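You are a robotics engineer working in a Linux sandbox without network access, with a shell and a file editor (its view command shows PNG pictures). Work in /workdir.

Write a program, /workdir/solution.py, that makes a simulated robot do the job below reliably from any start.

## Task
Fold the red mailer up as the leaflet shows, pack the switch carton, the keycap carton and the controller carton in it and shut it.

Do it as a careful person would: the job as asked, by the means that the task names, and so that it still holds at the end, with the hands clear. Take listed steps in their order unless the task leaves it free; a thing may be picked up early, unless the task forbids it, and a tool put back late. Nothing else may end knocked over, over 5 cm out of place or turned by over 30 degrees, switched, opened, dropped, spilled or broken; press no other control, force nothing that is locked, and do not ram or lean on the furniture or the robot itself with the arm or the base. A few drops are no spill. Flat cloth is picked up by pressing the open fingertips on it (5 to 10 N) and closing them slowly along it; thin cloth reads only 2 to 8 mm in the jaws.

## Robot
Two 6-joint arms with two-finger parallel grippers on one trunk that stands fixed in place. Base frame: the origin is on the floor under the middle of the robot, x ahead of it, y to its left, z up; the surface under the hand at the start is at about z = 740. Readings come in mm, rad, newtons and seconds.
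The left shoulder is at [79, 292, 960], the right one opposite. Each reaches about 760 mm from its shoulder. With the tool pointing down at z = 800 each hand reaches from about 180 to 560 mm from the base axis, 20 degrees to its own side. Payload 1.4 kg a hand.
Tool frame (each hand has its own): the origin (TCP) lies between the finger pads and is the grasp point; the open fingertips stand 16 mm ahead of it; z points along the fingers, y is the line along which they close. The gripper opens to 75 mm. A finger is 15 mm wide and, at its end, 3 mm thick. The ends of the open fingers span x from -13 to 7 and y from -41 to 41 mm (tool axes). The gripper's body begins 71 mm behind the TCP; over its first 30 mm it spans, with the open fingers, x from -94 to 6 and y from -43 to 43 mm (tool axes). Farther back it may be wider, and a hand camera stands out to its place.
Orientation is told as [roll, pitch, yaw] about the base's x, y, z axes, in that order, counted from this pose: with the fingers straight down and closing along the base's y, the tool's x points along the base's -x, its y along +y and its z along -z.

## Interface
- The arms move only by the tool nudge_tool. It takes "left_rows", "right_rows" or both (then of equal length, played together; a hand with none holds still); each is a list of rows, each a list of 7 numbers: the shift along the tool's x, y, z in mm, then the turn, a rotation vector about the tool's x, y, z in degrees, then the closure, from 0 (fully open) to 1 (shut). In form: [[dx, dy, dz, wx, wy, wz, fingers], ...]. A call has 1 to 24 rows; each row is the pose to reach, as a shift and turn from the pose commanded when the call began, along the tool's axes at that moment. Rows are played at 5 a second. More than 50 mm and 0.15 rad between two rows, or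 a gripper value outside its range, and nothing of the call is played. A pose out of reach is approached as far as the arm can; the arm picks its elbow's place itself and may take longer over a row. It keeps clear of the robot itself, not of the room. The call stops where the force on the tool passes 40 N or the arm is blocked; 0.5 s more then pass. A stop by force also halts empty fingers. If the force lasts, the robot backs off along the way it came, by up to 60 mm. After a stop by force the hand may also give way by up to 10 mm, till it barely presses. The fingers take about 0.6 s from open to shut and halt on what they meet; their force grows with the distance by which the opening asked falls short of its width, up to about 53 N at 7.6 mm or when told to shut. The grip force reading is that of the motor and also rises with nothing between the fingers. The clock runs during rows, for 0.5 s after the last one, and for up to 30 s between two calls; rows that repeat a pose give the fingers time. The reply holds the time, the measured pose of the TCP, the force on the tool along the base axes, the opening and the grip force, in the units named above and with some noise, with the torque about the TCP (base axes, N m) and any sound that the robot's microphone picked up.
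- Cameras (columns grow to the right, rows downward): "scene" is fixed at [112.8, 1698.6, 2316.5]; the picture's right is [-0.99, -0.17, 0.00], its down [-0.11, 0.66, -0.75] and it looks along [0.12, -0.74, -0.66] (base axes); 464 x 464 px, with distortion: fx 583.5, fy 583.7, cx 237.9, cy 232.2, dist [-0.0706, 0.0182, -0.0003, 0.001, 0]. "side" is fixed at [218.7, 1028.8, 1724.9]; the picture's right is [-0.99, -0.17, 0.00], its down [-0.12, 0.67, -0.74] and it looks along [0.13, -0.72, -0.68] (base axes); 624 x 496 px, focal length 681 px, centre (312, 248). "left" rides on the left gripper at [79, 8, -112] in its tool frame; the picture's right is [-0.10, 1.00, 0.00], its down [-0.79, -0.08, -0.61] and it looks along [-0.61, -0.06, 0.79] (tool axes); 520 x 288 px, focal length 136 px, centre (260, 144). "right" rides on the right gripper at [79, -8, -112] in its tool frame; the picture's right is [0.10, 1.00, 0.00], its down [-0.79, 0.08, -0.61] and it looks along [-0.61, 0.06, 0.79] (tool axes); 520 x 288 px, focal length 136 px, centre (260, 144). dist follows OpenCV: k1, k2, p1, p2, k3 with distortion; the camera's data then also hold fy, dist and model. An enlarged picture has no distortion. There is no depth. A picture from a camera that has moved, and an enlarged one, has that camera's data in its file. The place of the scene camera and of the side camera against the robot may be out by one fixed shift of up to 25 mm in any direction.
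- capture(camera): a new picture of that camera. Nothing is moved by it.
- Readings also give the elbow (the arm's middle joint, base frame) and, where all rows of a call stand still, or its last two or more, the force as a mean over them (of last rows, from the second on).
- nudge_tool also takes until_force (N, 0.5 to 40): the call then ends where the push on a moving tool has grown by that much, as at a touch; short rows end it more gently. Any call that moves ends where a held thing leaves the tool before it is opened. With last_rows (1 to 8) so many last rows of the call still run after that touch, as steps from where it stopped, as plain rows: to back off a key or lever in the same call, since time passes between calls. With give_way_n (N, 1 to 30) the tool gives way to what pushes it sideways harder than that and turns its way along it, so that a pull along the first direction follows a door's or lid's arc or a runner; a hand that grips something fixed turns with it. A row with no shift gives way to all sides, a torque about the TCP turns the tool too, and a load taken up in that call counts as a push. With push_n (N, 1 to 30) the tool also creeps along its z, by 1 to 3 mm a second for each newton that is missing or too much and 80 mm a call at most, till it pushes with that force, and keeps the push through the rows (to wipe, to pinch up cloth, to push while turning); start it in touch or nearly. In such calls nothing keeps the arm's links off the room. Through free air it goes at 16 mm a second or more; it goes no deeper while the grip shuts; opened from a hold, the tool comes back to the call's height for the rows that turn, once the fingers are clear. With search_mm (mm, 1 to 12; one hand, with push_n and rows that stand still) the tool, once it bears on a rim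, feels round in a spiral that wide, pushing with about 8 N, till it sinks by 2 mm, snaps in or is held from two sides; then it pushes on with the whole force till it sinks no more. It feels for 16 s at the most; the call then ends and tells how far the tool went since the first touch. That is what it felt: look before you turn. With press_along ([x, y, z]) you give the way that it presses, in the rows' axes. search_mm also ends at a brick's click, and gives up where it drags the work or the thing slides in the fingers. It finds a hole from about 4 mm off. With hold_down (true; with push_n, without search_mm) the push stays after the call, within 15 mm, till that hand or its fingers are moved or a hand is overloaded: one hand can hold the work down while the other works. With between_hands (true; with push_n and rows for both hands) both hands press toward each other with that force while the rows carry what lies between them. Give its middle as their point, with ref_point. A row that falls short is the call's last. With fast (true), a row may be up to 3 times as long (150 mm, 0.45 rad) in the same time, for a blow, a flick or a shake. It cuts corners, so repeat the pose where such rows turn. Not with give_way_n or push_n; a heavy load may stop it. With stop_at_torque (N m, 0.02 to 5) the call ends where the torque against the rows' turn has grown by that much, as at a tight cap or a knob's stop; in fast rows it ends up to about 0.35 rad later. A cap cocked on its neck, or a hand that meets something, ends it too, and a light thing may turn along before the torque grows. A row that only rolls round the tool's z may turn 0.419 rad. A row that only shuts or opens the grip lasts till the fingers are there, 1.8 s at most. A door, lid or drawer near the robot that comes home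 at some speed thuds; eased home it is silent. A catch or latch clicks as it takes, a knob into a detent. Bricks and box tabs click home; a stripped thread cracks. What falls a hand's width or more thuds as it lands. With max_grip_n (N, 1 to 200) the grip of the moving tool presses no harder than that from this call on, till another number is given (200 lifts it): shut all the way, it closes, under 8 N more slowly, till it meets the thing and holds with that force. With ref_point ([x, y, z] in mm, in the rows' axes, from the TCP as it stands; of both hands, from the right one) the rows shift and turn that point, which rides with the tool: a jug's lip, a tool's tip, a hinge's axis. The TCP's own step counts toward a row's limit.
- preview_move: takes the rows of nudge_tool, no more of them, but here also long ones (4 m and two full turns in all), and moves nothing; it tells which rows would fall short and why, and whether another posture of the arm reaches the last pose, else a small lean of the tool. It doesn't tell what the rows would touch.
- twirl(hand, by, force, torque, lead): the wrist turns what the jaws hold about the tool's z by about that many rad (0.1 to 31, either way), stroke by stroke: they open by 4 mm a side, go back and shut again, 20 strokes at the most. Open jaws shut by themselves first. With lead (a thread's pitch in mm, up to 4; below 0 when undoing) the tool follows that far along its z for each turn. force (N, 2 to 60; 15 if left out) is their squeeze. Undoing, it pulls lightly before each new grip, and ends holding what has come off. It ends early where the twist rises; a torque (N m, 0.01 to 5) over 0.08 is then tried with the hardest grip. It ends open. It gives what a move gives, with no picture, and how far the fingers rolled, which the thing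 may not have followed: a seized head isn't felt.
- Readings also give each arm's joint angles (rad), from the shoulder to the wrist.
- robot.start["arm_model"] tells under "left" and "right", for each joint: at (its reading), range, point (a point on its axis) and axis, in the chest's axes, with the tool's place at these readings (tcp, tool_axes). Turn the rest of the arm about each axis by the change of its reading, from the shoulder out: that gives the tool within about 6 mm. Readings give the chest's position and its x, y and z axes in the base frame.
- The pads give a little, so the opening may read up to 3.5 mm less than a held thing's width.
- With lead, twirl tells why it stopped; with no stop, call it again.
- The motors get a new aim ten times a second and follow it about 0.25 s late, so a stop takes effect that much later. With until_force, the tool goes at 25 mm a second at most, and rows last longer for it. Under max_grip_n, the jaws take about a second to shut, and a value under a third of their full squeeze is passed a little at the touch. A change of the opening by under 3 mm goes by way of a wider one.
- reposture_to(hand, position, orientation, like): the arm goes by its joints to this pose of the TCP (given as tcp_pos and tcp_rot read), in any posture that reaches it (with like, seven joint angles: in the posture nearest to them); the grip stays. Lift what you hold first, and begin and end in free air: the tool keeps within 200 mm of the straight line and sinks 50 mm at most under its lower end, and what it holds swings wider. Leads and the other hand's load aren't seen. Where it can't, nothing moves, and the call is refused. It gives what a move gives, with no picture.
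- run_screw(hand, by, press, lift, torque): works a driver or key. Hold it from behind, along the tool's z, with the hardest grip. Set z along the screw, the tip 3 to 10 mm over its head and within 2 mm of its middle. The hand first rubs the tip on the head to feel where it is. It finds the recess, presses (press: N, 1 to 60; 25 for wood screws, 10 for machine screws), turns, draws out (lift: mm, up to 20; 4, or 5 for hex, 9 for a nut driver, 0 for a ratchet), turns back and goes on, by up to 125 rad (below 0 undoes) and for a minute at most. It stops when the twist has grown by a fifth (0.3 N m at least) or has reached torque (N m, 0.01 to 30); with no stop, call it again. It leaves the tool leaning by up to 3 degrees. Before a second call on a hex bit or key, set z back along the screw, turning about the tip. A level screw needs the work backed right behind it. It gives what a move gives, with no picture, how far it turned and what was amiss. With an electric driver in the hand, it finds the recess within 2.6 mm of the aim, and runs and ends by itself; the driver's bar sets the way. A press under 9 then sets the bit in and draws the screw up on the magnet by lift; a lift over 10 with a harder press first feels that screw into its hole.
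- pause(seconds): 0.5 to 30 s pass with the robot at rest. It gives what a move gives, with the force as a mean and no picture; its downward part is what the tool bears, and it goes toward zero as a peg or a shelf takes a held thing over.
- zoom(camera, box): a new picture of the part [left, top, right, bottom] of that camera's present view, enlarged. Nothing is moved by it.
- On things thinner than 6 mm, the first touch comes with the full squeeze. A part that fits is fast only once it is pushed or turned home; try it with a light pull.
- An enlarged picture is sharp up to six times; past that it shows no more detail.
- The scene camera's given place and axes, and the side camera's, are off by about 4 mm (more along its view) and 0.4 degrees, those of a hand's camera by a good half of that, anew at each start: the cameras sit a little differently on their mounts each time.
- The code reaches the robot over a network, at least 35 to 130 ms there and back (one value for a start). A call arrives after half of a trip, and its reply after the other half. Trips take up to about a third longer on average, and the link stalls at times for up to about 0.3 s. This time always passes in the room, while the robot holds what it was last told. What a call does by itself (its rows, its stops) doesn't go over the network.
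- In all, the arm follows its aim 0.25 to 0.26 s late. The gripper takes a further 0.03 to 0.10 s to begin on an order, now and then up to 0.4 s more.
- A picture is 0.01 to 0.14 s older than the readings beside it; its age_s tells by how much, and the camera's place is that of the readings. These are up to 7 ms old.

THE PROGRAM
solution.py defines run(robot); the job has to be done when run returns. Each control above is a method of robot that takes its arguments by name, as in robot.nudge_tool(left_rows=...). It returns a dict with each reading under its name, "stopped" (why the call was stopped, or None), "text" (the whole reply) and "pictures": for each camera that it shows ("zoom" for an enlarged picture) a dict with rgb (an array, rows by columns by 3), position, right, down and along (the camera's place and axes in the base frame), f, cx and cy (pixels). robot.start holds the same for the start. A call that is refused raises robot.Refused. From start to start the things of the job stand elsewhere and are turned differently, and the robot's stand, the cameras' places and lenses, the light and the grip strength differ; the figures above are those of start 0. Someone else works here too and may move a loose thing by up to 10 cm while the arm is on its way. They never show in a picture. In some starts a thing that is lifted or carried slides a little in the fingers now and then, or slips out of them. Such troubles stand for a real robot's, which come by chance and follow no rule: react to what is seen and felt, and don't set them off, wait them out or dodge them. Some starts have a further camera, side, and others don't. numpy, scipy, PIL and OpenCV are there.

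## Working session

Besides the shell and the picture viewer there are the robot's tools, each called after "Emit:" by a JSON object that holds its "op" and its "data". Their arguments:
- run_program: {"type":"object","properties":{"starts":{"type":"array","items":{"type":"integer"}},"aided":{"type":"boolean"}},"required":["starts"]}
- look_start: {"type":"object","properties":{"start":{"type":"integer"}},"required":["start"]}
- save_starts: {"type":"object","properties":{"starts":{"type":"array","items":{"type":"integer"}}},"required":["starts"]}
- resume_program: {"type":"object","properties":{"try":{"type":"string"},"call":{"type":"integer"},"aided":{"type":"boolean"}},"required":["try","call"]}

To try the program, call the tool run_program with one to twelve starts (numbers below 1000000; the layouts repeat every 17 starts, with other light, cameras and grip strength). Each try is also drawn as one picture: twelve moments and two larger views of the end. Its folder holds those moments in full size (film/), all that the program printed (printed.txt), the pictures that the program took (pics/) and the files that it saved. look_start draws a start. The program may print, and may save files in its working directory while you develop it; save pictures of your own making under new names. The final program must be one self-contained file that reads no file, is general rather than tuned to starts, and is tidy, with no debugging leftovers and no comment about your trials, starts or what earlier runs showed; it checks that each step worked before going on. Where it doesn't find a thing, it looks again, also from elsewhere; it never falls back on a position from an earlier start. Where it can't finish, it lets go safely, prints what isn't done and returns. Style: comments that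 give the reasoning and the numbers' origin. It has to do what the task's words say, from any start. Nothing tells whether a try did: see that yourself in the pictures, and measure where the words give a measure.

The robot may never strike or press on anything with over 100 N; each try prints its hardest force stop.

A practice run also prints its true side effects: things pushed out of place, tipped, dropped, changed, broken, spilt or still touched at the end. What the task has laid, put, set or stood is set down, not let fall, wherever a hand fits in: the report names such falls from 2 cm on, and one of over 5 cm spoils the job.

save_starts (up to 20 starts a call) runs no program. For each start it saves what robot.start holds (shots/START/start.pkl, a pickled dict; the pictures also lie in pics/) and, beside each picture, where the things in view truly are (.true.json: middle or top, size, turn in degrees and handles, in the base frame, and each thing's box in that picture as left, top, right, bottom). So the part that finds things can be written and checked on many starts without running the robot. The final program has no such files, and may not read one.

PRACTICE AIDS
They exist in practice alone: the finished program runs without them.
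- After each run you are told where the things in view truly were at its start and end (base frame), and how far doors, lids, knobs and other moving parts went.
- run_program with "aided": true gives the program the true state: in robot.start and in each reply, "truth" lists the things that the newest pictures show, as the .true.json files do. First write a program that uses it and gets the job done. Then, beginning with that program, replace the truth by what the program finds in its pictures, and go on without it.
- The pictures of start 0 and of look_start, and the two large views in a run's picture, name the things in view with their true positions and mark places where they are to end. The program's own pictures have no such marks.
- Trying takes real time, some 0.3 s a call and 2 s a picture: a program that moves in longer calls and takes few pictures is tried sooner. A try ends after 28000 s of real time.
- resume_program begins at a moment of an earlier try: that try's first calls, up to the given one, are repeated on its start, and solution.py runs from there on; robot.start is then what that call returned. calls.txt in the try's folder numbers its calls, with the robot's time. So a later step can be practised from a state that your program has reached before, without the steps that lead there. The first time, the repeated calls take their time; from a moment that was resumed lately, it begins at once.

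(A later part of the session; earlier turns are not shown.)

```bash
cd /workdir; cat src/c_model.py src/d_see.py src/e_cal.py
```

```text
# -------------------------------------------------------------------------------------- the mailer
# The mailer's frame: origin on the table under the middle of the base, u to the right, v toward
# the lid, z up. The outlines are those of the flat blank, measured in pictures of it.

CARD = 3.0      # thickness; the creases lie in the middle of it
# A panel hangs on its parent by a crease through `at`, square to the direction `out`.
Panel = namedtuple('Panel', 'parent at out outline')


def panels():
    def symmetric(half):
        return half + [(-u, v) for u, v in half[::-1]]

    def flipped(points, along_u, along_v=1):
        return [(u * along_u, v * along_v) for u, v in points][::along_u * along_v]

    table = {
        'base': (None, None, None, symmetric([(93, -51.5), (93, 51.5)])),
        'front': ('base', (0, -51.5), (0, -1),
                  symmetric([(0, -98.6), (5.6, -100), (9.6, -104), (11, -109.4), (90, -109.4), (90, -51.5)])),
        'back': ('base', (0, 51.5), (0, 1), symmetric([(90, 51.5), (90, 110)])),
        'lid': ('back', (0, 110), (0, 1), symmetric([(82.3, 110), (82.3, 209.6)])),
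        'tuck': ('lid', (0, 209.6), (0, 1),
                 symmetric([(77.3, 209.6), (77.3, 240), (75.6, 248.3), (70.8, 255.3), (63.8, 259.9), (55.5, 261.6)]))}
    ear = [(90, 55), (133, 55), (137.4, 59.3), (137.4, 91.7), (112.8, 105.9), (90, 107.4)]
    for hand, s in SIDE.items():
        for name, parent, u, outline in (
                ('outer', 'base', 93, flipped([(93, -51.5), (99, -53), (151.3, -53), (151.3, 53), (99, 53), (93, 51.5)], s)),
                ('top', hand + ' outer', 151.3, flipped([(151.3, -48.9), (158.1, -48.7), (158.1, 48.7), (151.3, 48.9)], s)),
                ('inner', hand + ' top', 158.1, flipped([(158.1, -48.7), (214, -45.5), (214, 45.5), (158.1, 48.7)], s)),
                ('front ear', 'front', 90, flipped(ear, s, -1)),
                ('back ear', 'back', 90, flipped(ear, s)),
                ('wing', 'lid', 82.3, flipped([(82.3, 113.4), (90.4, 114.2), (97.5, 117.3), (104.9, 122.4), (115, 132.1),
                                               (123, 142.5), (131, 155), (131, 186), (82.3, 203.2)], s))):
            table[f'{hand} {name}'] = (parent, (u * s, 0), (s, 0), outline)
    return {name: Panel(*entry[:3], np.array([(u, v, 0.0) for u, v in entry[3]])) for name, entry in table.items()}


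PANELS = panels()


def crease(name):
    """A point of a crease and its axis, in the flat blank."""
    panel = PANELS[name]
    return np.array([*panel.at, CARD / 2]), np.array([panel.out[1], -panel.out[0], 0.0])


def panel_poses(fold):
    """For each panel, what takes its points from the flat blank to the folded mailer."""
    poses = {'base': np.eye(4)}
    for name, panel in list(PANELS.items())[1:]:
        point, axis = crease(name)
        poses[name] = poses[panel.parent] @ about(point, rotation(axis * np.radians(fold.get(name, 0))))
    return poses


def carried_by(name):
    return [name] + [moved for child, panel in PANELS.items() if panel.parent == name for moved in carried_by(child)]


def rim_points(spacing=4):
    """Points along all outlines: the number of their panel, their place and the outward direction."""
    points = []
    for index, panel in enumerate(PANELS.values()):
        for a, b in zip(panel.outline, np.roll(panel.outline, -1, 0)):
            count = int(np.linalg.norm(b - a) / spacing)
            points += [(index, a + (b - a) * (i + 0.5) / count, np.cross(unit(b - a), [0, 0, 1])) for i in range(count)]
    return map(np.array, zip(*points))


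RIM_PANEL, RIM, RIM_OUT = rim_points()
RIM_MOVED_BY = {name: np.isin(np.array(list(PANELS))[RIM_PANEL], carried_by(name)) for name in PANELS}


def place_rim(poses, points):
    T = np.array(list(poses))[RIM_PANEL]
    return np.einsum('nij,nj->ni', T[:, :3, :3], points) + T[:, :3, 3]


# ------------------------------------------------------------------------------ seeing the mailer

class Shot:
    """A picture, the pose of its camera, and which of its pixels show the red card."""

    def __init__(self, picture, camera):
        self.lens = {key: picture[key] for key in ('f', 'fy', 'cx', 'cy', 'dist') if key in picture}
        self.rgb, self.camera = picture['rgb'].astype('f4'), camera
        self.size = np.array(self.rgb.shape[1::-1])
        R, G, B = cv2.GaussianBlur(self.rgb, (0, 0), 0.6).transpose(2, 0, 1)
        # Ratios of colours hold in any light. The black fingers are neither card nor background:
        # they may hide either, and background has to be brighter than the card's green to count.
        self.card = (R - G > 0.38 * R) & (R - G > 10) & (B > 0.6 * G) & (B < 1.6 * G + 5)
        self.background = (R - G < 0.25 * R) & (G > 1.15 * (np.median(G[self.card]) if self.card.any() else 40))
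        self.vote = self.card.astype('f4') - self.background

    def pixel(self, X):
        """Where points in the camera's frame lie in the picture."""
        x, y = np.moveaxis(X[..., :2] / np.maximum(X[..., 2:], 1e-3), -1, 0)
        lens = self.lens
        if 'dist' in lens:
            k1, k2, p1, p2, k3 = lens['dist']
            r = np.minimum(x * x + y * y, 6)
            x, y = x * k + 2 * p1 * x * y + p2 * (r + 2 * x * x), y * k + p1 * (r + 2 * y * y) + 2 * p2 * x * y
        return np.stack([x * lens['f'] + lens['cx'], y * lens.get('fy', lens['f']) + lens['cy']], -1) - 0.5

    def at(self, image, points):
        """An image's values at a two-dimensional array of points in the base frame."""
        return sample(image, self.pixel(apply(inv(self.camera), points)))


def sample(image, xy):
    """An image's values between its pixels; 0 outside of it."""
    return cv2.remap(image.astype('f4'), np.clip(xy, -9, 9999).astype('f4'), None, cv2.INTER_LINEAR)


def seen_faces(view, fold):
    """The panels' poses in a camera, each moved to the face of the card that the camera sees."""
    poses = [view @ T for T in panel_poses(fold).values()]
    return [T @ pose([0, 0, CARD * (-T[:3, 2] @ T[:3, 3] > CARD / 2)]) for T in poses]


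def silhouette(shot, faces):
    mask = np.zeros(shot.card.shape, 'u1')
    X = place_rim(faces, RIM)
    xy = np.round(shot.pixel(X).clip(-9999, 9999) * 16).astype('i4')
    for index in np.unique(RIM_PANEL[X[:, 2] > 10]):
        cv2.fillPoly(mask, [xy[(RIM_PANEL == index) & (X[:, 2] > 10)]], 1, shift=4)
    return cv2.morphologyEx(mask, cv2.MORPH_CLOSE, np.ones((3, 3), 'u1'))


def overlap(shots, box, fold):
    """Card pixels that the model covers less the background pixels that it covers."""
    return sum(shot.vote[silhouette(shot, seen_faces(inv(shot.camera) @ box, fold)) > 0].sum() for shot in shots)


def mismatch(shots, box, fold):
    """The share of the mailer's picture that the model gets wrong by more than a pixel or two."""
    wrong = area = 0
    for shot in shots:
        mask = silhouette(shot, seen_faces(inv(shot.camera) @ box, fold))
        # Print on the lid and cartons in the tray are holes in the card, and no mismatch.
        outlines = cv2.findContours(shot.card.astype('u1'), cv2.RETR_EXTERNAL, cv2.CHAIN_APPROX_SIMPLE)[0]
        filled = cv2.drawContours(np.zeros_like(mask), outlines, -1, 1, -1)
        patches = cv2.connectedComponents(filled)[1]
        card = np.isin(patches, patches[(mask & filled) > 0])
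        margin = np.ones((5, 5), 'u1')
        wrong += (card & ~cv2.dilate(mask, margin).astype(bool)).sum()
        wrong += (shot.background & ~card & cv2.erode(mask, margin).astype(bool)).sum()
        area += (card & (mask > 0)).sum()
    return (wrong + 50) / (area + 50)


def search_box(shots, box, fold, span, turn):
    """The pose within a span (mm) and a turn of `box` that puts most of the model's points on card."""
    points = place_rim(panel_poses(fold).values(), RIM - np.resize([3, 12, 22], (len(RIM), 1)) * RIM_OUT)[::5]
    x, y, yaw = *box[:2, 3], yaw_of(box)
    step, swing = min(20, span / 3), min(8, turn / 2)
    for _ in range(3):
        shifts = np.array([(x + dx, y + dy, TABLE) for dx, dy in product(np.arange(-span, span + 0.1, step), repeat=2)])
        yaws = yaw + np.arange(-turn, turn + 0.1, swing)
        votes = [cv2.GaussianBlur(shot.vote, (0, 0), 0.5 + step / 6) for shot in shots]
        scores = np.array([sum(shot.at(vote, shifts[:, None] + points @ rz(angle).T).sum(1)
                               for shot, vote in zip(shots, votes)) for angle in yaws])
        best_yaw, best_shift = np.unravel_index(scores.argmax(), scores.shape)
        x, y, yaw = *shifts[best_shift, :2], yaws[best_yaw]
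        span, turn, step, swing = step, swing, step / 3, swing / 3
    return on_table(x, y, yaw)


def edge_offsets(shot, view, fold, reach):
    """The model's outline points: their numbers, places in the camera, picture normals, and how many
    pixels farther out the edge of the card is seen."""
    faces = seen_faces(view, fold)
    X = place_rim(faces, RIM)
    xy = shot.pixel(X)
    along = shot.pixel(place_rim(faces, RIM + np.cross(RIM_OUT, [0, 0, 1]))) - xy
    outward = shot.pixel(place_rim(faces, RIM + RIM_OUT)) - xy
    normal = along[:, ::-1] * [1, -1] / (np.linalg.norm(along, axis=1)[:, None] + 1e-9)
    normal *= np.sign((normal * outward).sum(1))[:, None]
    inside = sample(silhouette(shot, faces), xy[:, None] + np.array([-4, -2, 2, 3.5, 5, 7])[:, None] * normal[:, None]) > 0.5
    used = np.flatnonzero((X[:, 2] > 20) & (xy > 3).all(1) & (xy < shot.size - 4).all(1)
                          & inside[:, :2].all(1) & ~inside[:, 2:].any(1))
    if not len(used):
        return used, X[used], normal[used], np.zeros(0)
    # Along each normal, in half pixels: the steepest fall of redness with card before it and
    # background behind it, nearer ones preferred.
    offsets = np.arange(-reach - 6, reach + 8.1, 0.5)
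    line = xy[used, None] + offsets[:, None] * normal[used, None]
    red = sample(shot.rgb[..., 0] - shot.rgb[..., 1], line)
    card, background = sample(shot.card, line) > 0.5, sample(shot.background, line) > 0.5
    k = np.arange(12, len(offsets) - 16)
    fall = red[:, k - 2] + red[:, k - 1] - red[:, k + 1] - red[:, k + 2]
    is_edge = card[:, k - 5] & ~card[:, k + 5] & (background[:, k + 8] | background[:, k + 15])
    score = fall * is_edge * (1 - 0.5 * np.abs(offsets[k]) / reach)
    around = np.clip(score.argmax(1)[:, None] + np.arange(-3, 4), 0, len(k) - 1)
    fall = np.take_along_axis(fall, around, 1)
    weight = np.maximum(fall - 0.3 * fall[:, 3:4], 0)
    found = (weight * offsets[k][around]).sum(1) / (weight.sum(1) + 1e-9)
    good = score.max(1) > 5
    return used[good], X[used[good]], normal[used[good]], found[good]


Fit = namedtuple('Fit', 'box fold cameras points scatter covariance')


def fit_edges(shots, box, fold, doubt, box_doubt=(50, 0.5), camera_doubt=(0.7, 0.003), reaches=(10, 6, 4, 3, 2, 2)):
    """Fit the model's outline to the card's edges. `doubt` names creases and how far each may be
    off; the other two tell that (mm, rad) for the mailer's pose and for the cameras."""
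    fold, cameras = {**dict.fromkeys(doubt, 0.0), **fold}, [shot.camera for shot in shots]
    own = 3 + len(doubt)
    spread = np.r_[box_doubt[0], box_doubt, np.radians(list(doubt.values())), np.tile(np.repeat(camera_doubt, 3), len(shots))]
    total = np.zeros(len(spread))
    for reach in reaches:
        poses, slopes, offsets = panel_poses(fold), [], []
        for i, (shot, camera) in enumerate(zip(shots, cameras)):
            view = inv(camera) @ box
            used, X, normal, found = edge_offsets(shot, view, fold, reach)
            per_mm = shot.lens['f'] * np.c_[normal / X[:, 2:], -(normal * X[:, :2]).sum(1) / X[:, 2] ** 2]
            J = np.zeros((len(used), len(spread)))
            J[:, :2] = per_mm @ view[:3, :2]
            J[:, 2] = (np.cross(view[:3, 2], X - view[:3, 3]) * per_mm).sum(1)
            for j, name in enumerate(doubt):
                (point, axis), T = crease(name), view @ poses[name]
                J[:, 3 + j] = (np.cross(T[:3, :3] @ axis, X - apply(T, point)) * per_mm).sum(1) * RIM_MOVED_BY[name][used]
            J[:, own + 6 * i:own + 6 * i + 6] = -np.c_[per_mm, np.cross(X, per_mm)]
            slopes.append(J)
            offsets.append(found)
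        J, found = np.vstack(slopes), np.concatenate(offsets)
        if len(found) < 20:
            return Fit(box, fold, cameras, 0, np.inf, np.diag(spread ** 2))
        step = np.zeros(len(spread))
        for tolerance in (reach, reach / 2, reach / 4, max(0.3, reach / 6)):      # false edges lose weight
            weight = 4 / reach ** 2 / (1 + ((found - J @ step) / tolerance) ** 2)
            covariance = np.linalg.inv(J.T @ (J * weight[:, None]) + np.diag(spread ** -2))
            step = covariance @ (J.T @ (weight * found) - total / spread ** 2)
        total += step
        box = box @ pose([*step[:2], 0], rotation([0, 0, step[2]]))
        fold.update({name: fold[name] + np.degrees(turn) for name, turn in zip(doubt, step[3:])})
        cameras = [camera @ twist(step[own + 6 * i:own + 6 * i + 6]) for i, camera in enumerate(cameras)]
    left = np.abs(found - J @ step)
    return Fit(box, fold, cameras, int((left < 1).sum()), np.median(left), covariance)


# ------------------------------------------------------------------------------------- calibration
# The readings are off by some millimetres and degrees, and folding needs about a millimetre. The
# flat blank is a large target of known shape: seen from several postures it gives each arm's errors.

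# (u, x, z) of the fingertips and (lean, pitch, yaw): postures like those of the work itself.
CALIBRATION_VIEWS = (((150, 300, 110), (10, 0, 20)), ((140, 270, 80), (30, 0, 90)), ((150, 390, 70), (35, 17, 90)),
                     ((190, 440, 110), (60, 0, 80)), ((170, 410, 60), (52, 26, 0)), ((170, 380, 70), (40, 0, -55)),
                     ((150, 470, 80), (8, 28, -10)), ((240, 380, 150), (10, 15, 0)))
ANYWHERE = on_table(360, 0, 0), {}, 200, 180      # a search for the flat blank over all that the hands reach
FINGER_CORNERS = np.array([[7.3, -38.6, 13], [7.3, 38.6, 13]])      # the open fingers' topmost points in a picture


def centre_camera(rig, hand):
    """Correct the camera's place on the hand by where it sees the open fingertips."""
    arm, shot = rig.arm[hand], rig.shot(hand, [205, 105, 315, 165])
    red = cv2.GaussianBlur(shot.rgb[..., 0], (0, 0), 1)     # table and card are both bright in red

    def expected(shift):
        return shot.pixel(apply(inv(arm.camera), FINGER_CORNERS + shift))

    seen = []
    for x, y in expected(ZERO).astype(int):
        left, top = max(0, x - 45), max(0, y - 45)
        window = red[top:y + 60, left:x + 45]
        dark = window < (np.median(window[:12]) + np.percentile(window[-30:], 15)) / 2
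        count, labels, sizes, _ = cv2.connectedComponentsWithStats(dark.astype('u1'))
        if count < 2:
            return False
        rows, columns = np.nonzero(labels == 1 + sizes[1:, cv2.CC_STAT_AREA].argmax())
        seen.append([left + columns[rows <= rows.min() + 3].mean(), top + rows.min() - 0.5])
    fit = least_squares(lambda shift: (expected(shift) - seen).ravel(), ZERO)
    if np.abs(fit.x).max() > 8 or np.abs(fit.fun).max() > 4:
        return False
    arm.camera = pose(-fit.x) @ arm.camera
    return True


# The arm's readings and weight torques, the camera's pose against the blank, and what turns an error
# of that pose into multiples of its spread.
View = namedtuple('View', 'hand q torque camera weight')


def view_blank(rig, hand):
    """See the flat blank where it was last seen or else anywhere before the robot. None if it fails."""
    arm, shot = rig.arm[hand], rig.shot(hand)
    read = shot.camera
    for search in ((rig.box, {}, 30, 8), ANYWHERE):
        shot.camera = read
        guess = search_box([shot], *search)
        fit = fit_edges([shot], guess, {}, {}, (0.01, 1e-5), (30, 0.1), (24, 16, 12, 8, 5, 3, 2, 2, 2))
        shot.camera = fit.cameras[0]
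        if fit.points > 60 and fit.scatter < 0.3 and mismatch([shot], fit.box, {}) < 0.04:
            rig.box = guess
            # On top of the fit's own spread, an arm repeats itself to 0.5 mm and 0.002 rad.
            covariance = fit.covariance[3:, 3:] + np.diag(np.repeat([0.5, 0.002], 3) ** 2)
            return View(hand, arm.q, arm.weight_torque(arm.q), inv(fit.box) @ shot.camera,
                        np.linalg.inv(np.linalg.cholesky(covariance)))
    return None


def solve_errors(rig, views):
    """Fit both arms' errors and the blank's pose to the views; tell how far each view is off."""
    count = len(ERROR_MEAN)

    def unpack(x):
        errors = {hand: ERROR_MEAN + ERROR_SPREAD * x[i * count:(i + 1) * count] for i, hand in enumerate(HANDS)}
        return errors, rig.box @ pose([*x[-3:-1], 0], rz(x[-1]))

    def misses(x):
        errors, box = unpack(x)
        cameras = [rig.arm[v.hand].pose_with(errors[v.hand], v.q, v.torque) @ rig.arm[v.hand].camera for v in views]
        return np.concatenate([x[:-3]] + [view.weight @ difference(inv(box @ view.camera) @ camera, np.eye(4))
                                          for view, camera in zip(views, cameras)])

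    fit = least_squares(misses, np.zeros(2 * count + 3), method='lm', ftol=1e-3)
    return (*unpack(fit.x), np.linalg.norm(fit.fun[2 * count:].reshape(-1, 6), axis=1))


def calibrate(rig):
    """Find the flat blank and, from it, the errors of both arms."""
    views, centred = [], set()
    rig.box = search_box([rig.shot(hand) for hand in HANDS], *ANYWHERE)
    rig.mirror(Way((200, 300, 190), held(), gap=FULL_GAP), frame=AHEAD)
    for place, attitude in CALIBRATION_VIEWS:
        way = Way(place, held(*attitude))
        rig.move_both({hand: [way._replace(gap=0 if hand in centred else FULL_GAP), way] for hand in HANDS}, AHEAD)
        centred |= {hand for hand in HANDS if hand not in centred and centre_camera(rig, hand)}
        views += filter(None, [view_blank(rig, hand) for hand in HANDS])
    # Views that disagree with the rest are dropped one by one.
    while len(centred) == 2 and all(sum(view.hand == hand for view in views) >= 6 for hand in HANDS):
        errors, box, off = solve_errors(rig, views)
        if off.max() < 5:
            rig.box = box
            for hand, arm in rig.arm.items():
                arm.errors = errors[hand]
                arm.aim = arm.true_pose(arm.q_aim)
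            return
        views.pop(off.argmax())
    raise Trouble('the flat mailer was not seen well enough')
```

```bash
cd /workdir; cat src/g_cartons.py src/i_pack.py src/j_lid.py src/k_main.py
```

```text
# ------------------------------------------------------------------------------------- the cartons
# A carton's frame is laid like the mailer's: u across it, v along it.

SIZES = {'switch': (38, 80, 19), 'keycap': (40, 80, 16), 'controller': (32, 60, 16)}
# The hand's outermost points (camera, rails, motor) and the corner of the robot's own shelf, with room.
HAND_HULL = np.array([[107, 0, -122], [88, 0, -103], *product((-94, 6), (-43, 43), (-71, -94)), [-74, 0, -160]])
SHELF_X, SHELF_Z = 180, 862
SURVEY_VIEWS = (Way((380, 270, 150), held(), gap=0), Way((330, 480, 130), held(0, 15), gap=0))
# Beside the work and clear of the hands, in easy reach for packing: (x, distance from the middle).
PARKING = list(product((480, 370, 425), (375, 425)))
LOW, HIGH = 26, 76      # how high a carton is carried over the other cartons and over the 62 mm walls
Taken = namedtuple('Taken', 'hand name frame pitch')


def carton_pixels(shot, name, table):
    """Which pixels have a carton's colour, and which tell anything at all (black ones don't).

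    Blue against red, as a logarithm and counted from the table's own, is -1.3 for the yellow
    carton, 1.2 for the blue one and 0.2 for the white one."""
    R, G, B = (np.log(cv2.GaussianBlur(shot.rgb, (0, 0), 0.7) + 3) - table).transpose(2, 0, 1)
    own = {'switch': (B - R < -0.45) & (G - R > -0.4), 'keycap': B - R > 0.55,
           'controller': (B - R > 0.09) & (B - R < 0.5)}[name]
    known = np.maximum(R, B) > -0.85
    return own & known, known


def find_carton(shots, name, middle=(420, 0), reach=(300, 520), mm=2.5):
    """A carton's pose from its patch in a top view, or None. The view is laid at half its height:
    a slanted look then widens the patch alike to both sides."""
    width, length, height = SIZES[name]
    x, y = np.meshgrid(*[centre + np.arange(-half, half, mm) for centre, half in zip(middle, reach)])
    points, votes = np.dstack([x, y, np.full_like(x, TABLE + height / 2)]), 0
    for shot in shots:
        bare = (shot.at(shot.background, points) > 0.9) & (x > 280) & (x < max(560, middle[0] + 60))
        if bare.sum() > 100:
            table = np.log(np.median(shot.at(shot.rgb, points)[bare], 0) + 3)
            own, known = carton_pixels(shot, name, table)
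            near = np.linalg.norm(points - shot.camera[:3, 3], axis=2) / 300
            votes = votes + shot.at(2.0 * own - known, points) / near ** 4
    patches = cv2.morphologyEx(np.atleast_2d(votes > 0).astype('u1'), cv2.MORPH_CLOSE, np.ones((int(8 / mm) | 1,) * 2, 'u1'))
    patches = cv2.morphologyEx(patches, cv2.MORPH_OPEN, np.ones((int(5 / mm) | 1,) * 2, 'u1'))
    best, found = 0.75, None
    for outline in cv2.findContours(patches, cv2.RETR_EXTERNAL, cv2.CHAIN_APPROX_NONE)[0]:
        centre, sides, angle = cv2.minAreaRect(outline)
        if min(sides) > 2:
            size = (np.sort(sides) + 1) * mm
            unlike = np.abs(np.log(size / (width, length))).sum() + 1 - cv2.contourArea(outline) / np.prod(sides)
            if unlike < best:
                best, found = unlike, on_table(x[0, 0] + mm * centre[0], y[0, 0] + mm * centre[1], angle + 90 * (sides[0] > sides[1]))
    return found


def survey(rig, names):
    """Look over the table, from more and more places, till these cartons are found."""
    shots = []
    for way, frame in ((LOOKOUTS[0], lookout_frame(rig)), *product(SURVEY_VIEWS, [AHEAD])):
        rig.mirror(way, way, frame=frame)
        shots += [rig.shot(hand) for hand in HANDS]
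        found = {name: find_carton(shots, name) for name in names}
        if all(carton is not None for carton in found.values()):
            rig.cartons.update(found)
            return
    raise Trouble('a carton is not to be seen')


def usable(rig, hand, way, frame):
    """Whether a waypoint is in reach, with the elbow bent, the joints off their limits and the hand off the shelf."""
    arm, T = rig.arm[hand], rig.resolve(hand, way, frame).pose
    hull = apply(T, HAND_HULL)
    if ((hull[:, 0] < SHELF_X) & (hull[:, 2] < SHELF_Z)).any():
        return False
    q, miss = arm.readings_for(T, arm.chain.at)
    return miss < 1 and np.minimum(q - arm.chain.low, arm.chain.high - q).min() > 0.1 and q[2] > 0.35


def grip_on(pitch, lean=0, above=0, gap=None):
    """The fingers across a carton, their ends 4 mm over the table. Pitched fingers are set back so
    that they cross the middle of its sides; leaning ones are raised for the lower finger's sake."""
    return Way((0, -26 * sin(pitch), 4 + 22 * sin(abs(lean)) + above), held(lean, pitch), gap=gap)


def choose_grip(rig, hand, carton, pitches, leans=(0,)):
    """The most upright way to take a carton: its frame (either end ahead), the pitch and the lean."""
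    frames = sorted((carton, carton @ pose(R=rz(180))), key=lambda frame: -frame[0, 1])
    for lean, pitch, frame in product(leans, pitches, frames):
        if all(usable(rig, hand, grip_on(pitch, lean, above), frame) for above in (60, 0)):
            return frame, pitch, lean
    return None


def hand_for(place):
    return 'left' if place[1, 3] > 0 else 'right'


def pick(rig, name, pitches, leans=(0,)):
    """Take a carton up, with a close look just before."""
    width = SIZES[name][0]
    for _ in range(5):
        if name not in rig.cartons:
            survey(rig, [name])
        hand = hand_for(rig.cartons[name])
        choice = choose_grip(rig, hand, rig.cartons[name], pitches, leans)
        if choice is None:
            raise Trouble(f'the {name} carton lies out of reach')
        frame, pitch, lean = choice
        rig.swing(hand, grip_on(pitch, lean, 60, FULL_GAP), frame)
        seen = find_carton([rig.shot(hand, [160, 10, 360, 170])], name, frame[:2, 3], (90, 90), 1)
        del rig.cartons[name]
        if seen is None:
            continue
        rig.cartons[name] = seen
        seen = seen @ pose(R=rz(180 * (seen[:3, 0] @ frame[:3, 0] < 0)))
        if np.linalg.norm((seen - frame)[:2, 3]) > 25 or abs(wrapped(yaw_of(seen) - yaw_of(frame))) > 15:
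            continue
        rig.move(hand, *[grip_on(pitch, lean, above, width + 24) for above in (28, 12, 0, 0)], frame=seen)
        rig.grip([hand], 0, 20)
        if 12 < rig.width(hand) < width + 6:
            rig.carrying = Taken(hand, name, seen, pitch)
            rig.move(hand, grip_on(pitch, lean, LOW), frame=seen)
            return rig.carrying
        rig.grip([hand], FULL_GAP)
        rig.move(hand, grip_on(pitch, lean, 60), frame=seen)
    raise Trouble(f'the {name} carton could not be picked up')


def check_held(rig):
    if rig.width(rig.carrying.hand) < 12:
        raise Trouble(f'the {rig.carrying.name} carton slipped out')


def set_down(rig, spot):
    hand, name, _, pitch = rig.carrying
    rig.move(hand, *[grip_on(pitch, 0, above) for above in (LOW, 8, 1, 0)], frame=spot)
    check_held(rig)
    rig.grip([hand], rig.width(hand) + 16)
    rig.cartons[name], rig.carrying = spot, None
    rig.move(hand, grip_on(pitch, 0, 30), grip_on(pitch, 0, 60), frame=spot)


def put_back(rig):
    """After a mishap with a carton: set it down where it was taken or, if it is lost, forget where that was."""
    hand, name, frame, pitch = rig.carrying
    if rig.width(hand) < 12:
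        del rig.cartons[name]
        rig.carrying = None
    else:
        rise = pose([0, 0, max(0, TABLE + HIGH + 4 - rig.arm[hand].tip()[2])])
        rig.move(hand, Row(rise @ rig.arm[hand].true_pose(), np.zeros(6), None), grip_on(pitch, 0, HIGH), frame=frame)
        set_down(rig, frame)


def footprint(name, carton):
    width, length, _ = SIZES[name]
    return apply(carton, [(u * width, v * length, 0) for u, v in product((-0.5, 0, 0.5), np.linspace(-0.5, 0.5, 5))])


def parked(rig, name):
    carton = rig.cartons.get(name, AHEAD)
    return 355 < carton[0, 3] < 500 and 360 < abs(carton[1, 3]) < 440 and abs(carton[0, 1]) > cos(20)


def park(rig, name):
    """Move a carton out of the way of the folding, to the first place that leaves room for the fingers."""
    hand, _, _, pitch = pick(rig, name, (0, 12, 25, 37, 46), (0, 7, -7, 13, -13))
    others = np.vstack([apply(rig.box, place_rim(panel_poses(rig.fold).values(), RIM))]
                       + [footprint(other, carton) for other, carton in rig.cartons.items() if other != name])

    def room(spot):
        gaps = np.linalg.norm(footprint(name, spot)[:, None, :2] - others[:, :2], axis=2)
        return min(gaps.min(), 25) if usable(rig, hand, grip_on(pitch, 0, 60), spot) else -1

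    set_down(rig, max((on_table(x, -SIDE[hand] * y, -90) for x, y in PARKING), key=room))


# ----------------------------------------------------------------------------------------- packing
# Where across the tray each carton is lowered and where it is let go. The thick fingers fit between
# the side walls only within 40 mm of the middle, so the second carton shoves the first one outward.

BERTHS = {'switch': (-38, -38), 'controller': (10, -10), 'keycap': (38, 38)}
PACKING_PITCH = 25      # keeps the fingers' back off the lid and their front off the front wall


def pack(rig, name):
    """Set a carton down in the tray, lengthwise, and clear of where the tuck and the wings will come."""
    hand = pick(rig, name, [PACKING_PITCH]).hand

    def over(u, above, v=2):
        return shifted(grip_on(PACKING_PITCH, 0, above), (u * SIDE[hand], v, 0))

    lowered, released = BERTHS[name]
    outside = SIDE[hand] * 150
    rig.move(hand, over(1.2 * outside, LOW, -20))
    check_held(rig)
    rig.move(hand, over(outside, HIGH, -20), over(lowered, HIGH, -10), over(lowered, HIGH - 6), over(lowered, HIGH - 6))
    check_held(rig)
    rig.move(hand, *[over(lowered, above) for above in (50, 30, 15, 6, 6)])
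    if rig.off_aim(hand)[2] > 8:
        raise Trouble(f'the {name} carton caught on something')
    rig.move(hand, over(released, 6), over(released, CARD), over(released, CARD))
    rig.grip([hand], rig.width(hand) + 6)
    del rig.cartons[name]
    rig.carrying = None
    rig.move(hand, over(released, 30), over(released, 70), over(released, 85, -25), over(outside, 95, -25))


def in_tray(rig, name):
    """Whether a good part of a carton's top is seen between the walls."""
    width, length, height = SIZES[name]
    u, v = np.meshgrid(np.arange(-84, 85, 2.0), np.arange(-48, 49, 2.0))
    points = apply(rig.box, np.dstack([u, v, np.full_like(u, CARD + height)]))
    beside = apply(rig.box, np.dstack([u + 130 * np.sign(u), v, 0 * u]))
    seen = False
    for shot in rig.shots:
        bare = shot.at(shot.background, beside) > 0.9
        if bare.sum() > 100:
            table = np.log(np.median(shot.at(shot.rgb, beside)[bare], 0) + 3)
            seen = seen | (shot.at(carton_pixels(shot, name, table)[0], points) > 0.5)
    seen = cv2.morphologyEx(np.atleast_2d(seen).astype('u1'), cv2.MORPH_OPEN, np.ones((5, 5), 'u1'))
    return 4 * seen.sum() > 0.3 * width * length


# -------------------------------------------------------------------------------- shutting the lid
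# `ajar` is the lid's angle over the tray. Tuck and wings spring back to about 50 degrees, so each of
# them has to be held while it goes in: the wings first, as they meet the walls first.

def on_wing(fold, wing, down=0, slant=28, pull=0, **rest):
    panel = panel_poses({**fold, 'right wing': wing})['right wing']
    return pinching(panel, (113, 172, CARD / 2), slant, force=(0, -pull, -down), **rest)


def fold_tuck(rig):
    """Take the tuck from its side and turn it square, while the left hand steadies the lid by its wing."""
    lid, tuck, wing = (rig.fold.get(name, 0) for name in ('lid', 'tuck', 'left wing'))

    def bent(angle, give=0):
        return {**rig.fold, 'tuck': angle, 'lid': lid - give}

    def on_tuck(fold, pull=0, **rest):
        return pinching(panel_poses(fold)['tuck'], (57, 234, CARD / 2), 22, force=(0, pull, 0), **rest)

    rig.move_both({'right': [Way((200, 20, 190), held(40, 0, 60), gap=45), *[on_tuck(bent(tuck), out=out) for out in (75, 35, 0)]],
                   'left': [Way((200, 10, 160), held(35, 0, 60), gap=45), *[on_wing(rig.fold, wing, out=out) for out in (55, 25, 0)]]})
    rig.grip(HANDS, 0, 40)
    # The lid is drawn back a little meanwhile, so that its own crease does not take a set.
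    up = [bent(angle, 6 * (angle / 93) ** 2) for angle in np.linspace(tuck, 93, 7)[1:]]
    rig.move_both({'right': [on_tuck(fold, min(1, fold['tuck'] / 20)) for fold in up],
                   'left': [on_wing(fold, wing, 3) for fold in up]}, in_step=True)
    rig.wait(2)
    down = bent(72, 3), bent(52)
    rig.move_both({'right': [on_tuck(fold) for fold in down], 'left': [on_wing(fold, wing, 3) for fold in down]}, in_step=True)
    rig.move_both({'right': [on_tuck(bent(52), out=out, gap=22) for out in (0, 35, 75)],
                   'left': [on_wing(rig.fold, wing, out=out, gap=22) for out in (0, 25, 55)]}, max_grip_n=200)
    rig.fold['tuck'] = 50


def astride(ajar, tuck, on_lid, on_tuck, u, lean, wider=0):
    """The open fingers over the tuck's crease, their tips so far from it on the lid and on the tuck."""
    poses, edge = panel_poses({'back': 90, 'lid': 90 - ajar, 'tuck': tuck}), PANELS['tuck'].at[1]
    far, near = apply(poses['lid'], (u, edge - on_lid, 0)), apply(poses['tuck'], (u, edge + on_tuck, 0))
    span = far - near
    return Way((far + near) / 2 - wider / 2 * unit(span), rx(np.degrees(np.arctan2(span[2], span[1]))) @ held(lean, 0, 90),
               part=(4, 0, 16), gap=np.linalg.norm(span) + wider)


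def on_ridge(ajar, down=0, above=0, tuck=55):
    return shifted(astride(ajar, tuck, 12, 18, 15, np.interp(ajar, [35, 60], [40, 58])), (0, 0, above), (0, 0, -down))


def squeezing(ajar, tuck, moment, above=0, wider=0):
    """Closing the fingers folds the tuck under the lid; together they put this moment on the lid's crease."""
    on_tuck, on_lid = np.interp(tuck, [55, 118], [40, 33]), np.interp(tuck, [50, 110], [25, 31])
    depth = PANELS['tuck'].at[1] - PANELS['lid'].at[1]
    near = 163 * np.clip((tuck - 52) / 41, 0, 1) / on_tuck
    far = max(0, moment - near * (on_tuck + depth * cos(tuck))) / (depth - on_lid)
    way = astride(ajar, tuck, on_lid, on_tuck, 5, np.interp(tuck / 2 - ajar, [-30, 10], [58, 40]), wider)
    return shifted(way, (0, 0, above), rx(tuck - ajar) @ [0, 0, -near] + rx(-ajar) @ [0, 0, -far])


def on_lid(ajar, pitch, gap, force, above=0):
    """The far finger alone on the lid."""
    return Way(on_panel({'back': 90, 'lid': 90 - ajar}, 'lid', (5, 178.6, 0)) + [0, 0, above], rx(pitch) @ held(40, 0, 90),
               rx(-ajar) @ [0, 0, -force], (4, -gap / 2, 16), gap)


def shut_lid(rig):
    """Lead both wings in between the side walls, then the tuck behind the front wall, and press the lid home."""
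    back, wings = rig.fold['back'], {hand: rig.fold.get(f'{hand} wing', 0) for hand in HANDS}

    def carried(ajar, down=3, pull=1, **rest):
        upright = np.interp(ajar, [75, 97], [89, back])
        return on_wing({'back': upright, 'lid': 180 - ajar - upright}, 91, down, 28 + max(0, 74 - ajar), pull, **rest)

    def let_go(outs):
        return [carried(54, 0, 0, out=out, gap=14) for out in outs]

    rig.move_both({hand: [Way((200, 10, 160), held(35, 0, 60), gap=45),
                          *[on_wing(rig.fold, wings[hand], out=out) for out in (55, 25, 0)]] for hand in HANDS})
    rig.grip(HANDS, 0, 35)
    rig.move_both({hand: [on_wing(rig.fold, angle, 2) for angle in np.linspace(wings[hand], 91, 6)[1:]] for hand in HANDS},
                  in_step=True)
    rig.mirror(*map(carried, (90, 82, 75)))
    # From here on the hands cannot turn with the lid, so the wings swivel in a light grip. They are
    # caught between the walls below 61 degrees; one hand or the other keeps the lid under that.
    rig.grip(HANDS, 0, 6, 2)
    rig.mirror(*map(carried, (70, 65, 60, 54)))
    rig.move('left', *let_go((0, 25, 60)), Way((170, -70, 150), held(45, 35, 50), gap=28), on_ridge(55, 0, 45, 80),
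             on_ridge(60, 0, 18), on_ridge(60, 0, 6), on_ridge(60, 1), on_ridge(60, 3.5))
    rig.move('right', *let_go((0, 25, 55)), max_grip_n=200)
    wall = WALL_TOP, held(22, 12)
    rig.move_both({'left': [on_ridge(*step) for step in ((58, 6), (54, 5), (48, 3.5), (42, 3))],
                   'right': [Way((150, -60, 130), held(15, 50, 5), gap=0), Way((110, -30, 105), wall[1])]})
    rig.move('right', *land(*wall, 20))
    # At 118 degrees the tuck's edge passes inside the front wall.
    rig.move('left', squeezing(45, 55, 0, 5, -20), squeezing(45, 55, 60, 2), squeezing(45, 55, 100),
             *[squeezing(45, tuck, 170) for tuck in (65, 80, 95, 107, 118)])
    rig.move('left', *[squeezing(*step, 260) for step in ((40, 118), (35, 118), (31, 118), (27, 116), (22, 112))])
    rig.move('left', *[on_lid(*step) for step in ((21, 20, 48, 4), (19, 5, 60, 5), (10, 3, 60, 7), (0, 0, 60, 8), (-2, 0, 60, 9))])
    rig.wait(SETTLE)
    rig.move('left', *[on_lid(0, 0, 60, 0, above) for above in (0, 15, 50)])
    rig.move('right', *unpin(*wall))
    rig.fold.update({'back': 90, 'lid': 90, 'tuck': 90, 'left wing': 90, 'right wing': 90})


# ---------------------------------------------------------------------------------------- the job

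# `done` tells from the last look whether the step is needed; `ranges` bounds the creases that it moves;
# `place` is where the mailer has to lie for it.
Step = namedtuple('Step', 'title done act ranges place', defaults=(None,))
TRIES = 4
WORKPLACE = on_table(425, 0, -90)       # both hands reach all round the tray here


def recover(rig):
    if rig.carrying:
        put_back(rig)
    withdraw(rig)


def lies_at(rig, goal, shift, turn):
    return np.linalg.norm((rig.box - goal)[:2, 3]) < shift and abs(wrapped(yaw_of(rig.box) - yaw_of(goal))) < turn


def carry_out(rig, step, tries=TRIES):
    """Repeat a step till its result is seen."""
    for _ in range(tries):
        if step.done():
            return
        if step.place is not None and not lies_at(rig, step.place, 16, 6):
            carry_out(rig, Step('bring the mailer to its place', partial(lies_at, rig, step.place, 10, 4),
                                partial(drag, rig, step.place), {}), 8)
        try:
            step.act()
        except Trouble as trouble:
            print(f'While trying to {step.title}: {trouble}')
            recover(rig)
        look(rig, step.ranges)
    if not step.done():
        raise Trouble(f'could not {step.title}')


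def plan(rig):
    """The steps in the leaflet's order, each with its test."""
    def past(least, *names):
        return lambda: all(rig.fold.get(name, 0) >= least for name in names)

    def rolled(hand):
        return past(82, f'{hand} outer')() and rig.fold[f'{hand} top'] + rig.fold[f'{hand} inner'] > 150

    lid = {'back': (0, 96), 'lid': (-8, 16), 'right wing': (0, 24)}
    walls = {'front': (48, 96), 'back': (48, 96), 'lid': (-8, 8)}
    flaps = {'tuck': (0, 96), 'left wing': (0, 96), 'right wing': (0, 96)}
    for name in SIZES:
        yield Step(f'put the {name} carton aside', partial(parked, rig, name), partial(park, rig, name), {})
    # The flat lid reaches far, so the blank lies as near as the table's edge allows: it has lain that near before.
    nearest = apply(rig.box, RIM)[:, 0].min()
    yield Step('lift the back wall', past(55, 'back'), partial(lift_back, rig), lid,
               on_table(np.clip(nearest + 55, 290, 370), -20, -90))
    yield Step('lift the front wall', past(14, 'front'), partial(start_front, rig), {**lid, 'front': (0, 40)},
               pose([20, 0, 0]) @ WORKPLACE)
    yield Step('raise the front wall', past(62, 'front'), partial(raise_front, rig), {**walls, 'front': (0, 96)}, WORKPLACE)
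    yield Step('raise the back wall', past(76, 'back'), partial(raise_back, rig), walls, WORKPLACE)
    for hand in ('right', 'left'):
        ears = f'{hand} front ear', f'{hand} back ear'
        yield Step(f'fold the {hand} ears in', past(70, *ears), partial(fold_ears, rig, hand),
                   {**walls, **dict.fromkeys(ears, (0, 96))}, WORKPLACE)
    yield Step('square the tray', past(76, 'back'), partial(square_up, rig), walls, WORKPLACE)
    for hand in ('right', 'left'):
        yield Step(f'roll the {hand} side wall', partial(rolled, hand), partial(roll_side, rig, hand),
                   {**walls, **{f'{hand} {name}': (0, 104) for name in ('outer', 'top', 'inner')}}, WORKPLACE)
    for name in BERTHS:
        yield Step(f'pack the {name} carton', partial(in_tray, rig, name), partial(pack, rig, name), {}, WORKPLACE)
    yield Step('fold the tuck', past(40, 'tuck'), partial(fold_tuck, rig), {**flaps, 'lid': (-8, 16)}, WORKPLACE)
    yield Step('shut the lid', past(84, 'lid'), partial(shut_lid, rig), {'lid': (0, 96), **flaps}, WORKPLACE)


def get_bearings(rig):
    for _ in range(TRIES):
        try:
            calibrate(rig)
            survey(rig, SIZES)
            return
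        except Trouble as trouble:
            print(f'While looking round: {trouble}')
    raise Trouble('the things were not found')


def run(robot):
    rig, steps = Rig(robot), None
    try:
        get_bearings(rig)
        steps = list(plan(rig))
        while steps:
            carry_out(rig, steps[0])
            steps.pop(0)
        print('The mailer is folded, packed and shut.')
    except Trouble as trouble:
        print(f'Stopped: {trouble}. Not done:', '; '.join(step.title for step in steps) if steps else 'the whole job')
        with suppress(Trouble):
            recover(rig)
```

```bash
cd /workdir/tools; ls; for f in mk.sh lg.sh mv.py ed.py hooks.py trace.py full.py x2.py; do echo "#### $f"; cat $f; done
```

```text
dry.py
ed.py
full.py
hooks.py
lg.sh
mk.sh
mv.py
off.py
t1.py
t10.py
t11.py
t12.py
t13.py
t14.py
t2.py
t3.py
t4.py
t5.py
t6.py
t7.py
t8.py
t9.py
tail.py
trace.py
x1.py
x2.py
#### mk.sh
#!/bin/bash
# mk.sh [experiment.py [run:state ...]] ; no argument: the final program
cd /workdir
if [ -z "$1" ]; then cat src/*.py > solution.py; else
cat src/*.py tools/hooks.py tools/trace.py tools/$1 tools/tail.py > solution.py; shift
if [ -n "$1" ]; then s=""; for a in "$@"; do s="$s $(base64 -w0 runs/${a%%:*}/st_${a##*:}.pkl)"; done; echo "STATE='$s'" >> solution.py; fi; fi
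python3 -m py_compile solution.py
#### lg.sh
#!/bin/bash
# lg.sh run [from-step]
for d in /workdir/runs/$1*; do echo "#### $(basename $d)"; awk -v s="${2:-0}" 's==0||f{print} $0~"= st "s" "{f=1}' $d/log.txt | grep -v "^park\|^drag  c\|real time" | sed 's/ the commanded pose is now the measured one//; s/None \[//' | awk '/^   = st/{printf " [st%s]",$3; next} /^look/{sub(/^look +/,""); printf " > %s",$0; next} {printf "\n%s",$0}' | cut -c1-${W:-230}; echo; done
#### mv.py
from off import *
use('hooks.py')
d,a,b=sys.argv[1],int(sys.argv[2]),int(sys.argv[3]); keep=sys.argv[4].split(',') if len(sys.argv)>4 else None
for r in load(d,'move'):
    if a<=r['call']<=b:
        tr=r['r'].get('truth',[]); T={short(LONG.get(e['name'].replace('red mailer ',''),e['name'].replace('red mailer ',''))):round(e['now']) for e in tr if 'now' in e and abs(e['now'])>1}
        m=[e for e in tr if e['name']=='red mailer']
        print(r['call'],'%.0f'%r['r']['t'],*[tuple(apply(inv(r['box'])@r['true'][h],TIP).round().astype(int).tolist()) for h in HANDS],'w%.0f/%.0f'%(r['r']['left_gripper_width'],r['r']['right_gripper_width']),'F%.0f/%.0f'%(r['r']['left_force'][2],r['r']['right_force'][2]),
          ' '.join('%s=%d'%kv for kv in sorted(T.items()) if keep is None or kv[0] in keep),'|',*(('%.0f %.0f %.0f y%.0f t%s'%(*m[0]['centre'],m[0]['yaw'],m[0].get('tilt')),) if m else ()))
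#### ed.py
def sub(f,*pairs):
    f='/workdir/src/'+f if not f.startswith('/') else f
    s=open(f).read()
    for a,b in zip(pairs[::2],pairs[1::2]):
        assert s.count(a)==1,(f,a,s.count(a)); s=s.replace(a,b)
    open(f,'w').write(s)
def block(f,start,end,new):
    f='/workdir/src/'+f if not f.startswith('/') else f
    s=open(f).read(); i=s.index(start); j=s.index(end,i) if end else len(s)
    open(f,'w').write(s[:i]+new+s[j:])
#### hooks.py


# ======================================================================== development hooks
import base64, pickle, traceback, time, functools
DEV = dict(calls=0, truth={}, fresh=[], record=True, depth=0)
def log(*a):
    with open('log.txt','a') as f: print(*[np.round(x,1).tolist() if isinstance(x,np.ndarray) else (round(float(x),2) if isinstance(x,float) else x) for x in a],file=f)
def rec(**k):
    with open('rec.pkl','ab') as f: pickle.dump(k,f)
LONG={'front wall':'front','back wall':'back','tuck flap':'tuck'}
for _w in HANDS:
    for _a,_b in(('outer wall','outer'),('wall top','top'),('inner wall','inner'),('front ear','front ear'),('back ear','back ear'),('lid wing','wing')): LONG[_w+' '+_a]=_w+' '+_b
def short(n): return n if ' ' not in n else ''.join(w[0] for w in n.split())
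def true_fold(): return {LONG.get(k,k):e['now'] for k,e in DEV['truth'].items() if 'now' in e}
def angles(fresh=True):
    m=DEV['truth'].get('red mailer')
    if m is None: return ''
    return ' '.join('%s=%.0f'%(short(LONG.get(k,k)),e['now']) for k,e in sorted(DEV['truth'].items()) if 'now' in e and abs(e['now'])>.5 and (k in DEV['fresh'] or not fresh))+' | %d %d y%d t%s'%(*m['centre'][:2],m['yaw'],m.get('tilt'))
_read=Rig.read
def read(s,r):
    for e in r.get('truth',[]): DEV['truth'][e['name'].replace('red mailer ','')]=e
    if 'truth' in r: DEV['fresh']=[e['name'].replace('red mailer ','') for e in r['truth']]
    return _read(s,r)
Rig.read=read
_call=Rig.call
def call(s,control,**k):
    DEV['calls']+=1; r=_call(s,control,**k)
    if control not in('capture','zoom'):
        DEV['moved']=DEV['calls']
        extra=[l for l in r['text'].split('\n') if l and not l.startswith(('left_','right_','chest','t:','stops so far')) and 'joints allow' not in l]
        if r['stopped'] or extra: log('  !! call',DEV['calls'],r['stopped'],extra)
        if control=='nudge_tool': rec(kind='move',call=DEV['calls'],r={k:v for k,v in r.items() if k not in('pictures','text')},true={h:a.true_pose() for h,a in s.arm.items()},box=s.box)
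    else: DEV['pic']=r['pictures'][k['camera'] if control=='capture' else 'zoom']
    return r
Rig.call=call
_shot=Rig.shot
def shot(s,hand,box=None):
    o=_shot(s,hand,box)
    if DEV['record']: rec(kind='shot',call=DEV['calls'],hand=hand,pic=dict(DEV['pic']),camera=o.camera,q=s.arm[hand].q,box=s.box,fold=dict(s.fold),truth=dict(DEV['truth']),fresh=DEV['fresh'],tag=DEV.get('tag'),cartons=dict(s.cartons))
    return o
Rig.shot=shot
def save(rig,name):
    st={k:v for k,v in rig.__dict__.items() if k not in('robot','reply','shots')}
    st['arm']={h:{k:(v.__dict__ if k=='chain' else v) for k,v in a.__dict__.items()} for h,a in rig.arm.items()}
    pickle.dump((st,{k:DEV[k] for k in('calls','truth','fixed','step') if k in DEV}),open('st_%s.pkl'%name,'wb')); log('   = st',name,'call',DEV.get('moved'))
def restore(robot):
    L=[pickle.loads(base64.b64decode(s)) for s in STATE.split()]
    st,d=min(L,key=lambda s:sum(np.abs(s[0]['arm'][h]['q']-np.array(robot.start[h+'_joint angles'])[JOINTS]).sum() for h in HANDS)) if len(L)>1 else L[0]; DEV.update(d)
    for h,d in st['arm'].items():
        a=Arm.__new__(Arm); a.__dict__.update(d); a.chain=Chain.__new__(Chain); a.chain.__dict__.update(d['chain']); st['arm'][h]=a
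    rig=Rig.__new__(Rig); rig.__dict__.update(st); rig.robot=robot; rig.shots=[]; DEV['calls']-=DEV.get('back',2); rig.__dict__.setdefault('carrying',None); rig.read(robot.start); return rig
_init=Rig.__init__
def init(s,robot):
    DEV['fixed']={c:{**p,'rgb':np.zeros(p['rgb'].shape[:2]+(0,))} for c,p in robot.start['pictures'].items() if c not in HANDS}; _init(s,robot)
Rig.__init__=init
def peek(rig,p=(0,0,40),half=170):
    cam='side' if 'side' in DEV['fixed'] else 'scene'; pic=DEV['fixed'][cam]; X=apply(inv(camera_pose(pic))@rig.box,p)
    x,y=X[:2]/X[2]*pic['f']+[pic['cx'],pic['cy']]; w=half/X[2]*pic['f']; H,W=pic['rgb'].shape[:2]
    rig.call('zoom',camera=cam,box=[float(b) for b in(max(0,x-w),max(0,y-w),min(W,x+w),min(H,y+w))])
def loc(rig,h): return apply(inv(rig.box),rig.arm[h].tip())*[SIDE[h],1,1]
def st(rig,h,*a): log('   ',*a,h[0],loc(rig,h),'off',rig.box[:3,:3].T@rig.off_aim(h)*[SIDE[h],1,1],'w',rig.width(h),angles())
def overlay(shot,box,fold):
    im=np.ascontiguousarray(shot.rgb[...,::-1].astype('u1')); im=cv2.resize(im,None,fx=2,fy=2,interpolation=cv2.INTER_CUBIC)
    for T,p in zip(seen_faces(inv(shot.camera)@box,fold),PANELS.values()):
        X=apply(T,p.outline)
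        if X[:,2].min()>10: cv2.polylines(im,[np.round((shot.pixel(X)*2+.5)*16).astype('i4')],True,(0,255,0),1,cv2.LINE_AA,4)
    return im
def traced(name,after=None):
    f=globals()[name]
    @functools.wraps(f)
    def g(rig,*a,**k):
        t=rig.reply['t']; c=DEV['calls']; old=DEV.get('tag'); DEV['tag']=name; txt=' '.join(str(x) for x in a if isinstance(x,(str,int,float)))
        try: r=f(rig,*a,**k)
        except Trouble as e: log('XX',name,txt,'call',DEV['calls'],repr(e)[:150]); raise
        finally: DEV['tag']=old
        extra=after(rig,r,*a) if after else ''
        log('%s %s c%d t%.0f'%(name,txt,DEV['calls'],rig.reply['t']),extra or ''); return r
    globals()[name]=g
#### trace.py
def true_box():
    m=DEV['truth'].get('red mailer'); return None if m is None else on_table(*m['centre'][:2],m['yaw'])
def box_err(rig):
    B=true_box(); return '' if B is None else 'err %.0f %.0f %.1f'%(*(rig.box-B)[:2,3],wrapped(yaw_of(rig.box)-yaw_of(B)))
_solve=solve_errors
def solve_errors(rig,views):
    o=_solve(rig,views)
    if o[2].max()>4: log('  solve',len(views),o[2])
    return o
_centre=centre_camera
def centre_camera(rig,hand):
    o=_centre(rig,hand)
    if not o: log('  centre failed',hand)
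    return o
_blank=view_blank
def view_blank(rig,hand):
    o=_blank(rig,hand)
    if o is None: log('  no blank',hand,DEV['calls'])
    return o
_fit=fit_mailer
def fit_mailer(*a):
    o=_fit(*a); DEV.setdefault('wrong',[]).append(round(float(o[0]),3)); return o
def looked(rig,r,ranges):
    T=true_fold(); w=DEV.pop('wrong',None); fresh={LONG.get(k,k) for k in DEV['fresh']}
    s=' '.join('%s=%.0f%s'%(short(k),rig.fold.get(k,0),'/%.0f%s'%(T[k],'' if k in fresh else '?') if k in T else '') for k in PANELS if k in ranges and (abs(rig.fold.get(k,0))>3 or abs(T.get(k,0))>3) or abs(rig.fold.get(k,0)-T.get(k,rig.fold.get(k,0)))>7)
    return '%s @%.0f %.0f %.0f %s | %s'%(w,*rig.box[:2,3],yaw_of(rig.box),box_err(rig),s)
def carton_err(rig,name):
    e=DEV['truth'].get(name+' carton')
    if e is None or name not in rig.cartons: return ''
    c=rig.cartons[name]; return '%s %.0f %.0f (%.0f %.0f %.0f)'%(name[0],*c[:2,3],*(c[:2,3]-e['centre'][:2]),(yaw_of(c)+90-e['yaw']+90)%180-90)
def packed_at(rig,name):
    e=DEV['truth'].get(name+' carton'); B=true_box()
    return '' if e is None else '%s uvz %s yaw %.0f tilt %s'%(name,apply(inv(B),e['centre']).round(),wrapped(2*(e['yaw']-yaw_of(B)-90))/2,e.get('tilt'))
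traced('calibrate',lambda rig,r:box_err(rig))
traced('look',looked)
traced('survey',lambda rig,r,names:' '.join(carton_err(rig,n) for n in names))
traced('pick',lambda rig,r,name,*a:'p%d w%.1f %s'%(r.pitch,rig.width(r.hand),carton_err(rig,name)))
for _n in('park','drag','lift_back','start_front','raise_front','raise_back','fold_ears','square_up','fold_tuck','shut_lid','withdraw','put_back','pack'): traced(_n)
traced('roll_side',lambda rig,r,h:'click' if rig.clicked else '')
_in_tray=in_tray
def in_tray(rig,name):
    o=_in_tray(rig,name)
    if o or name not in rig.cartons: log('  in_tray',o,packed_at(rig,name))
    return o
_carry=carry_out
def carry_out(rig,step,*a):
    c=DEV['calls']; _carry(rig,step,*a)
    if not a:
        DEV['step']=DEV.get('step',0)+1
        if DEV['calls']>c: save(rig,str(DEV['step']))
        if DEV['step']==DEV.get('until'): raise SystemError('until')
def go_on(rig,first):
    DEV['step']=first; _list=list(plan(rig))
    for step in _list[first:]: carry_out(rig,step)
#### full.py

#### x2.py
def run(robot):
    rig=restore(robot)
    if rig.fold.get('back',0)>20:
        roll_side(rig,'right'); look(rig,{'front':(48,96),'back':(48,96),**{'right '+k:(0,104) for k in('outer','top','inner')}})
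    else:
        for k in range(4): drag(rig,on_table(320,-20,-90)); look(rig,{})
```

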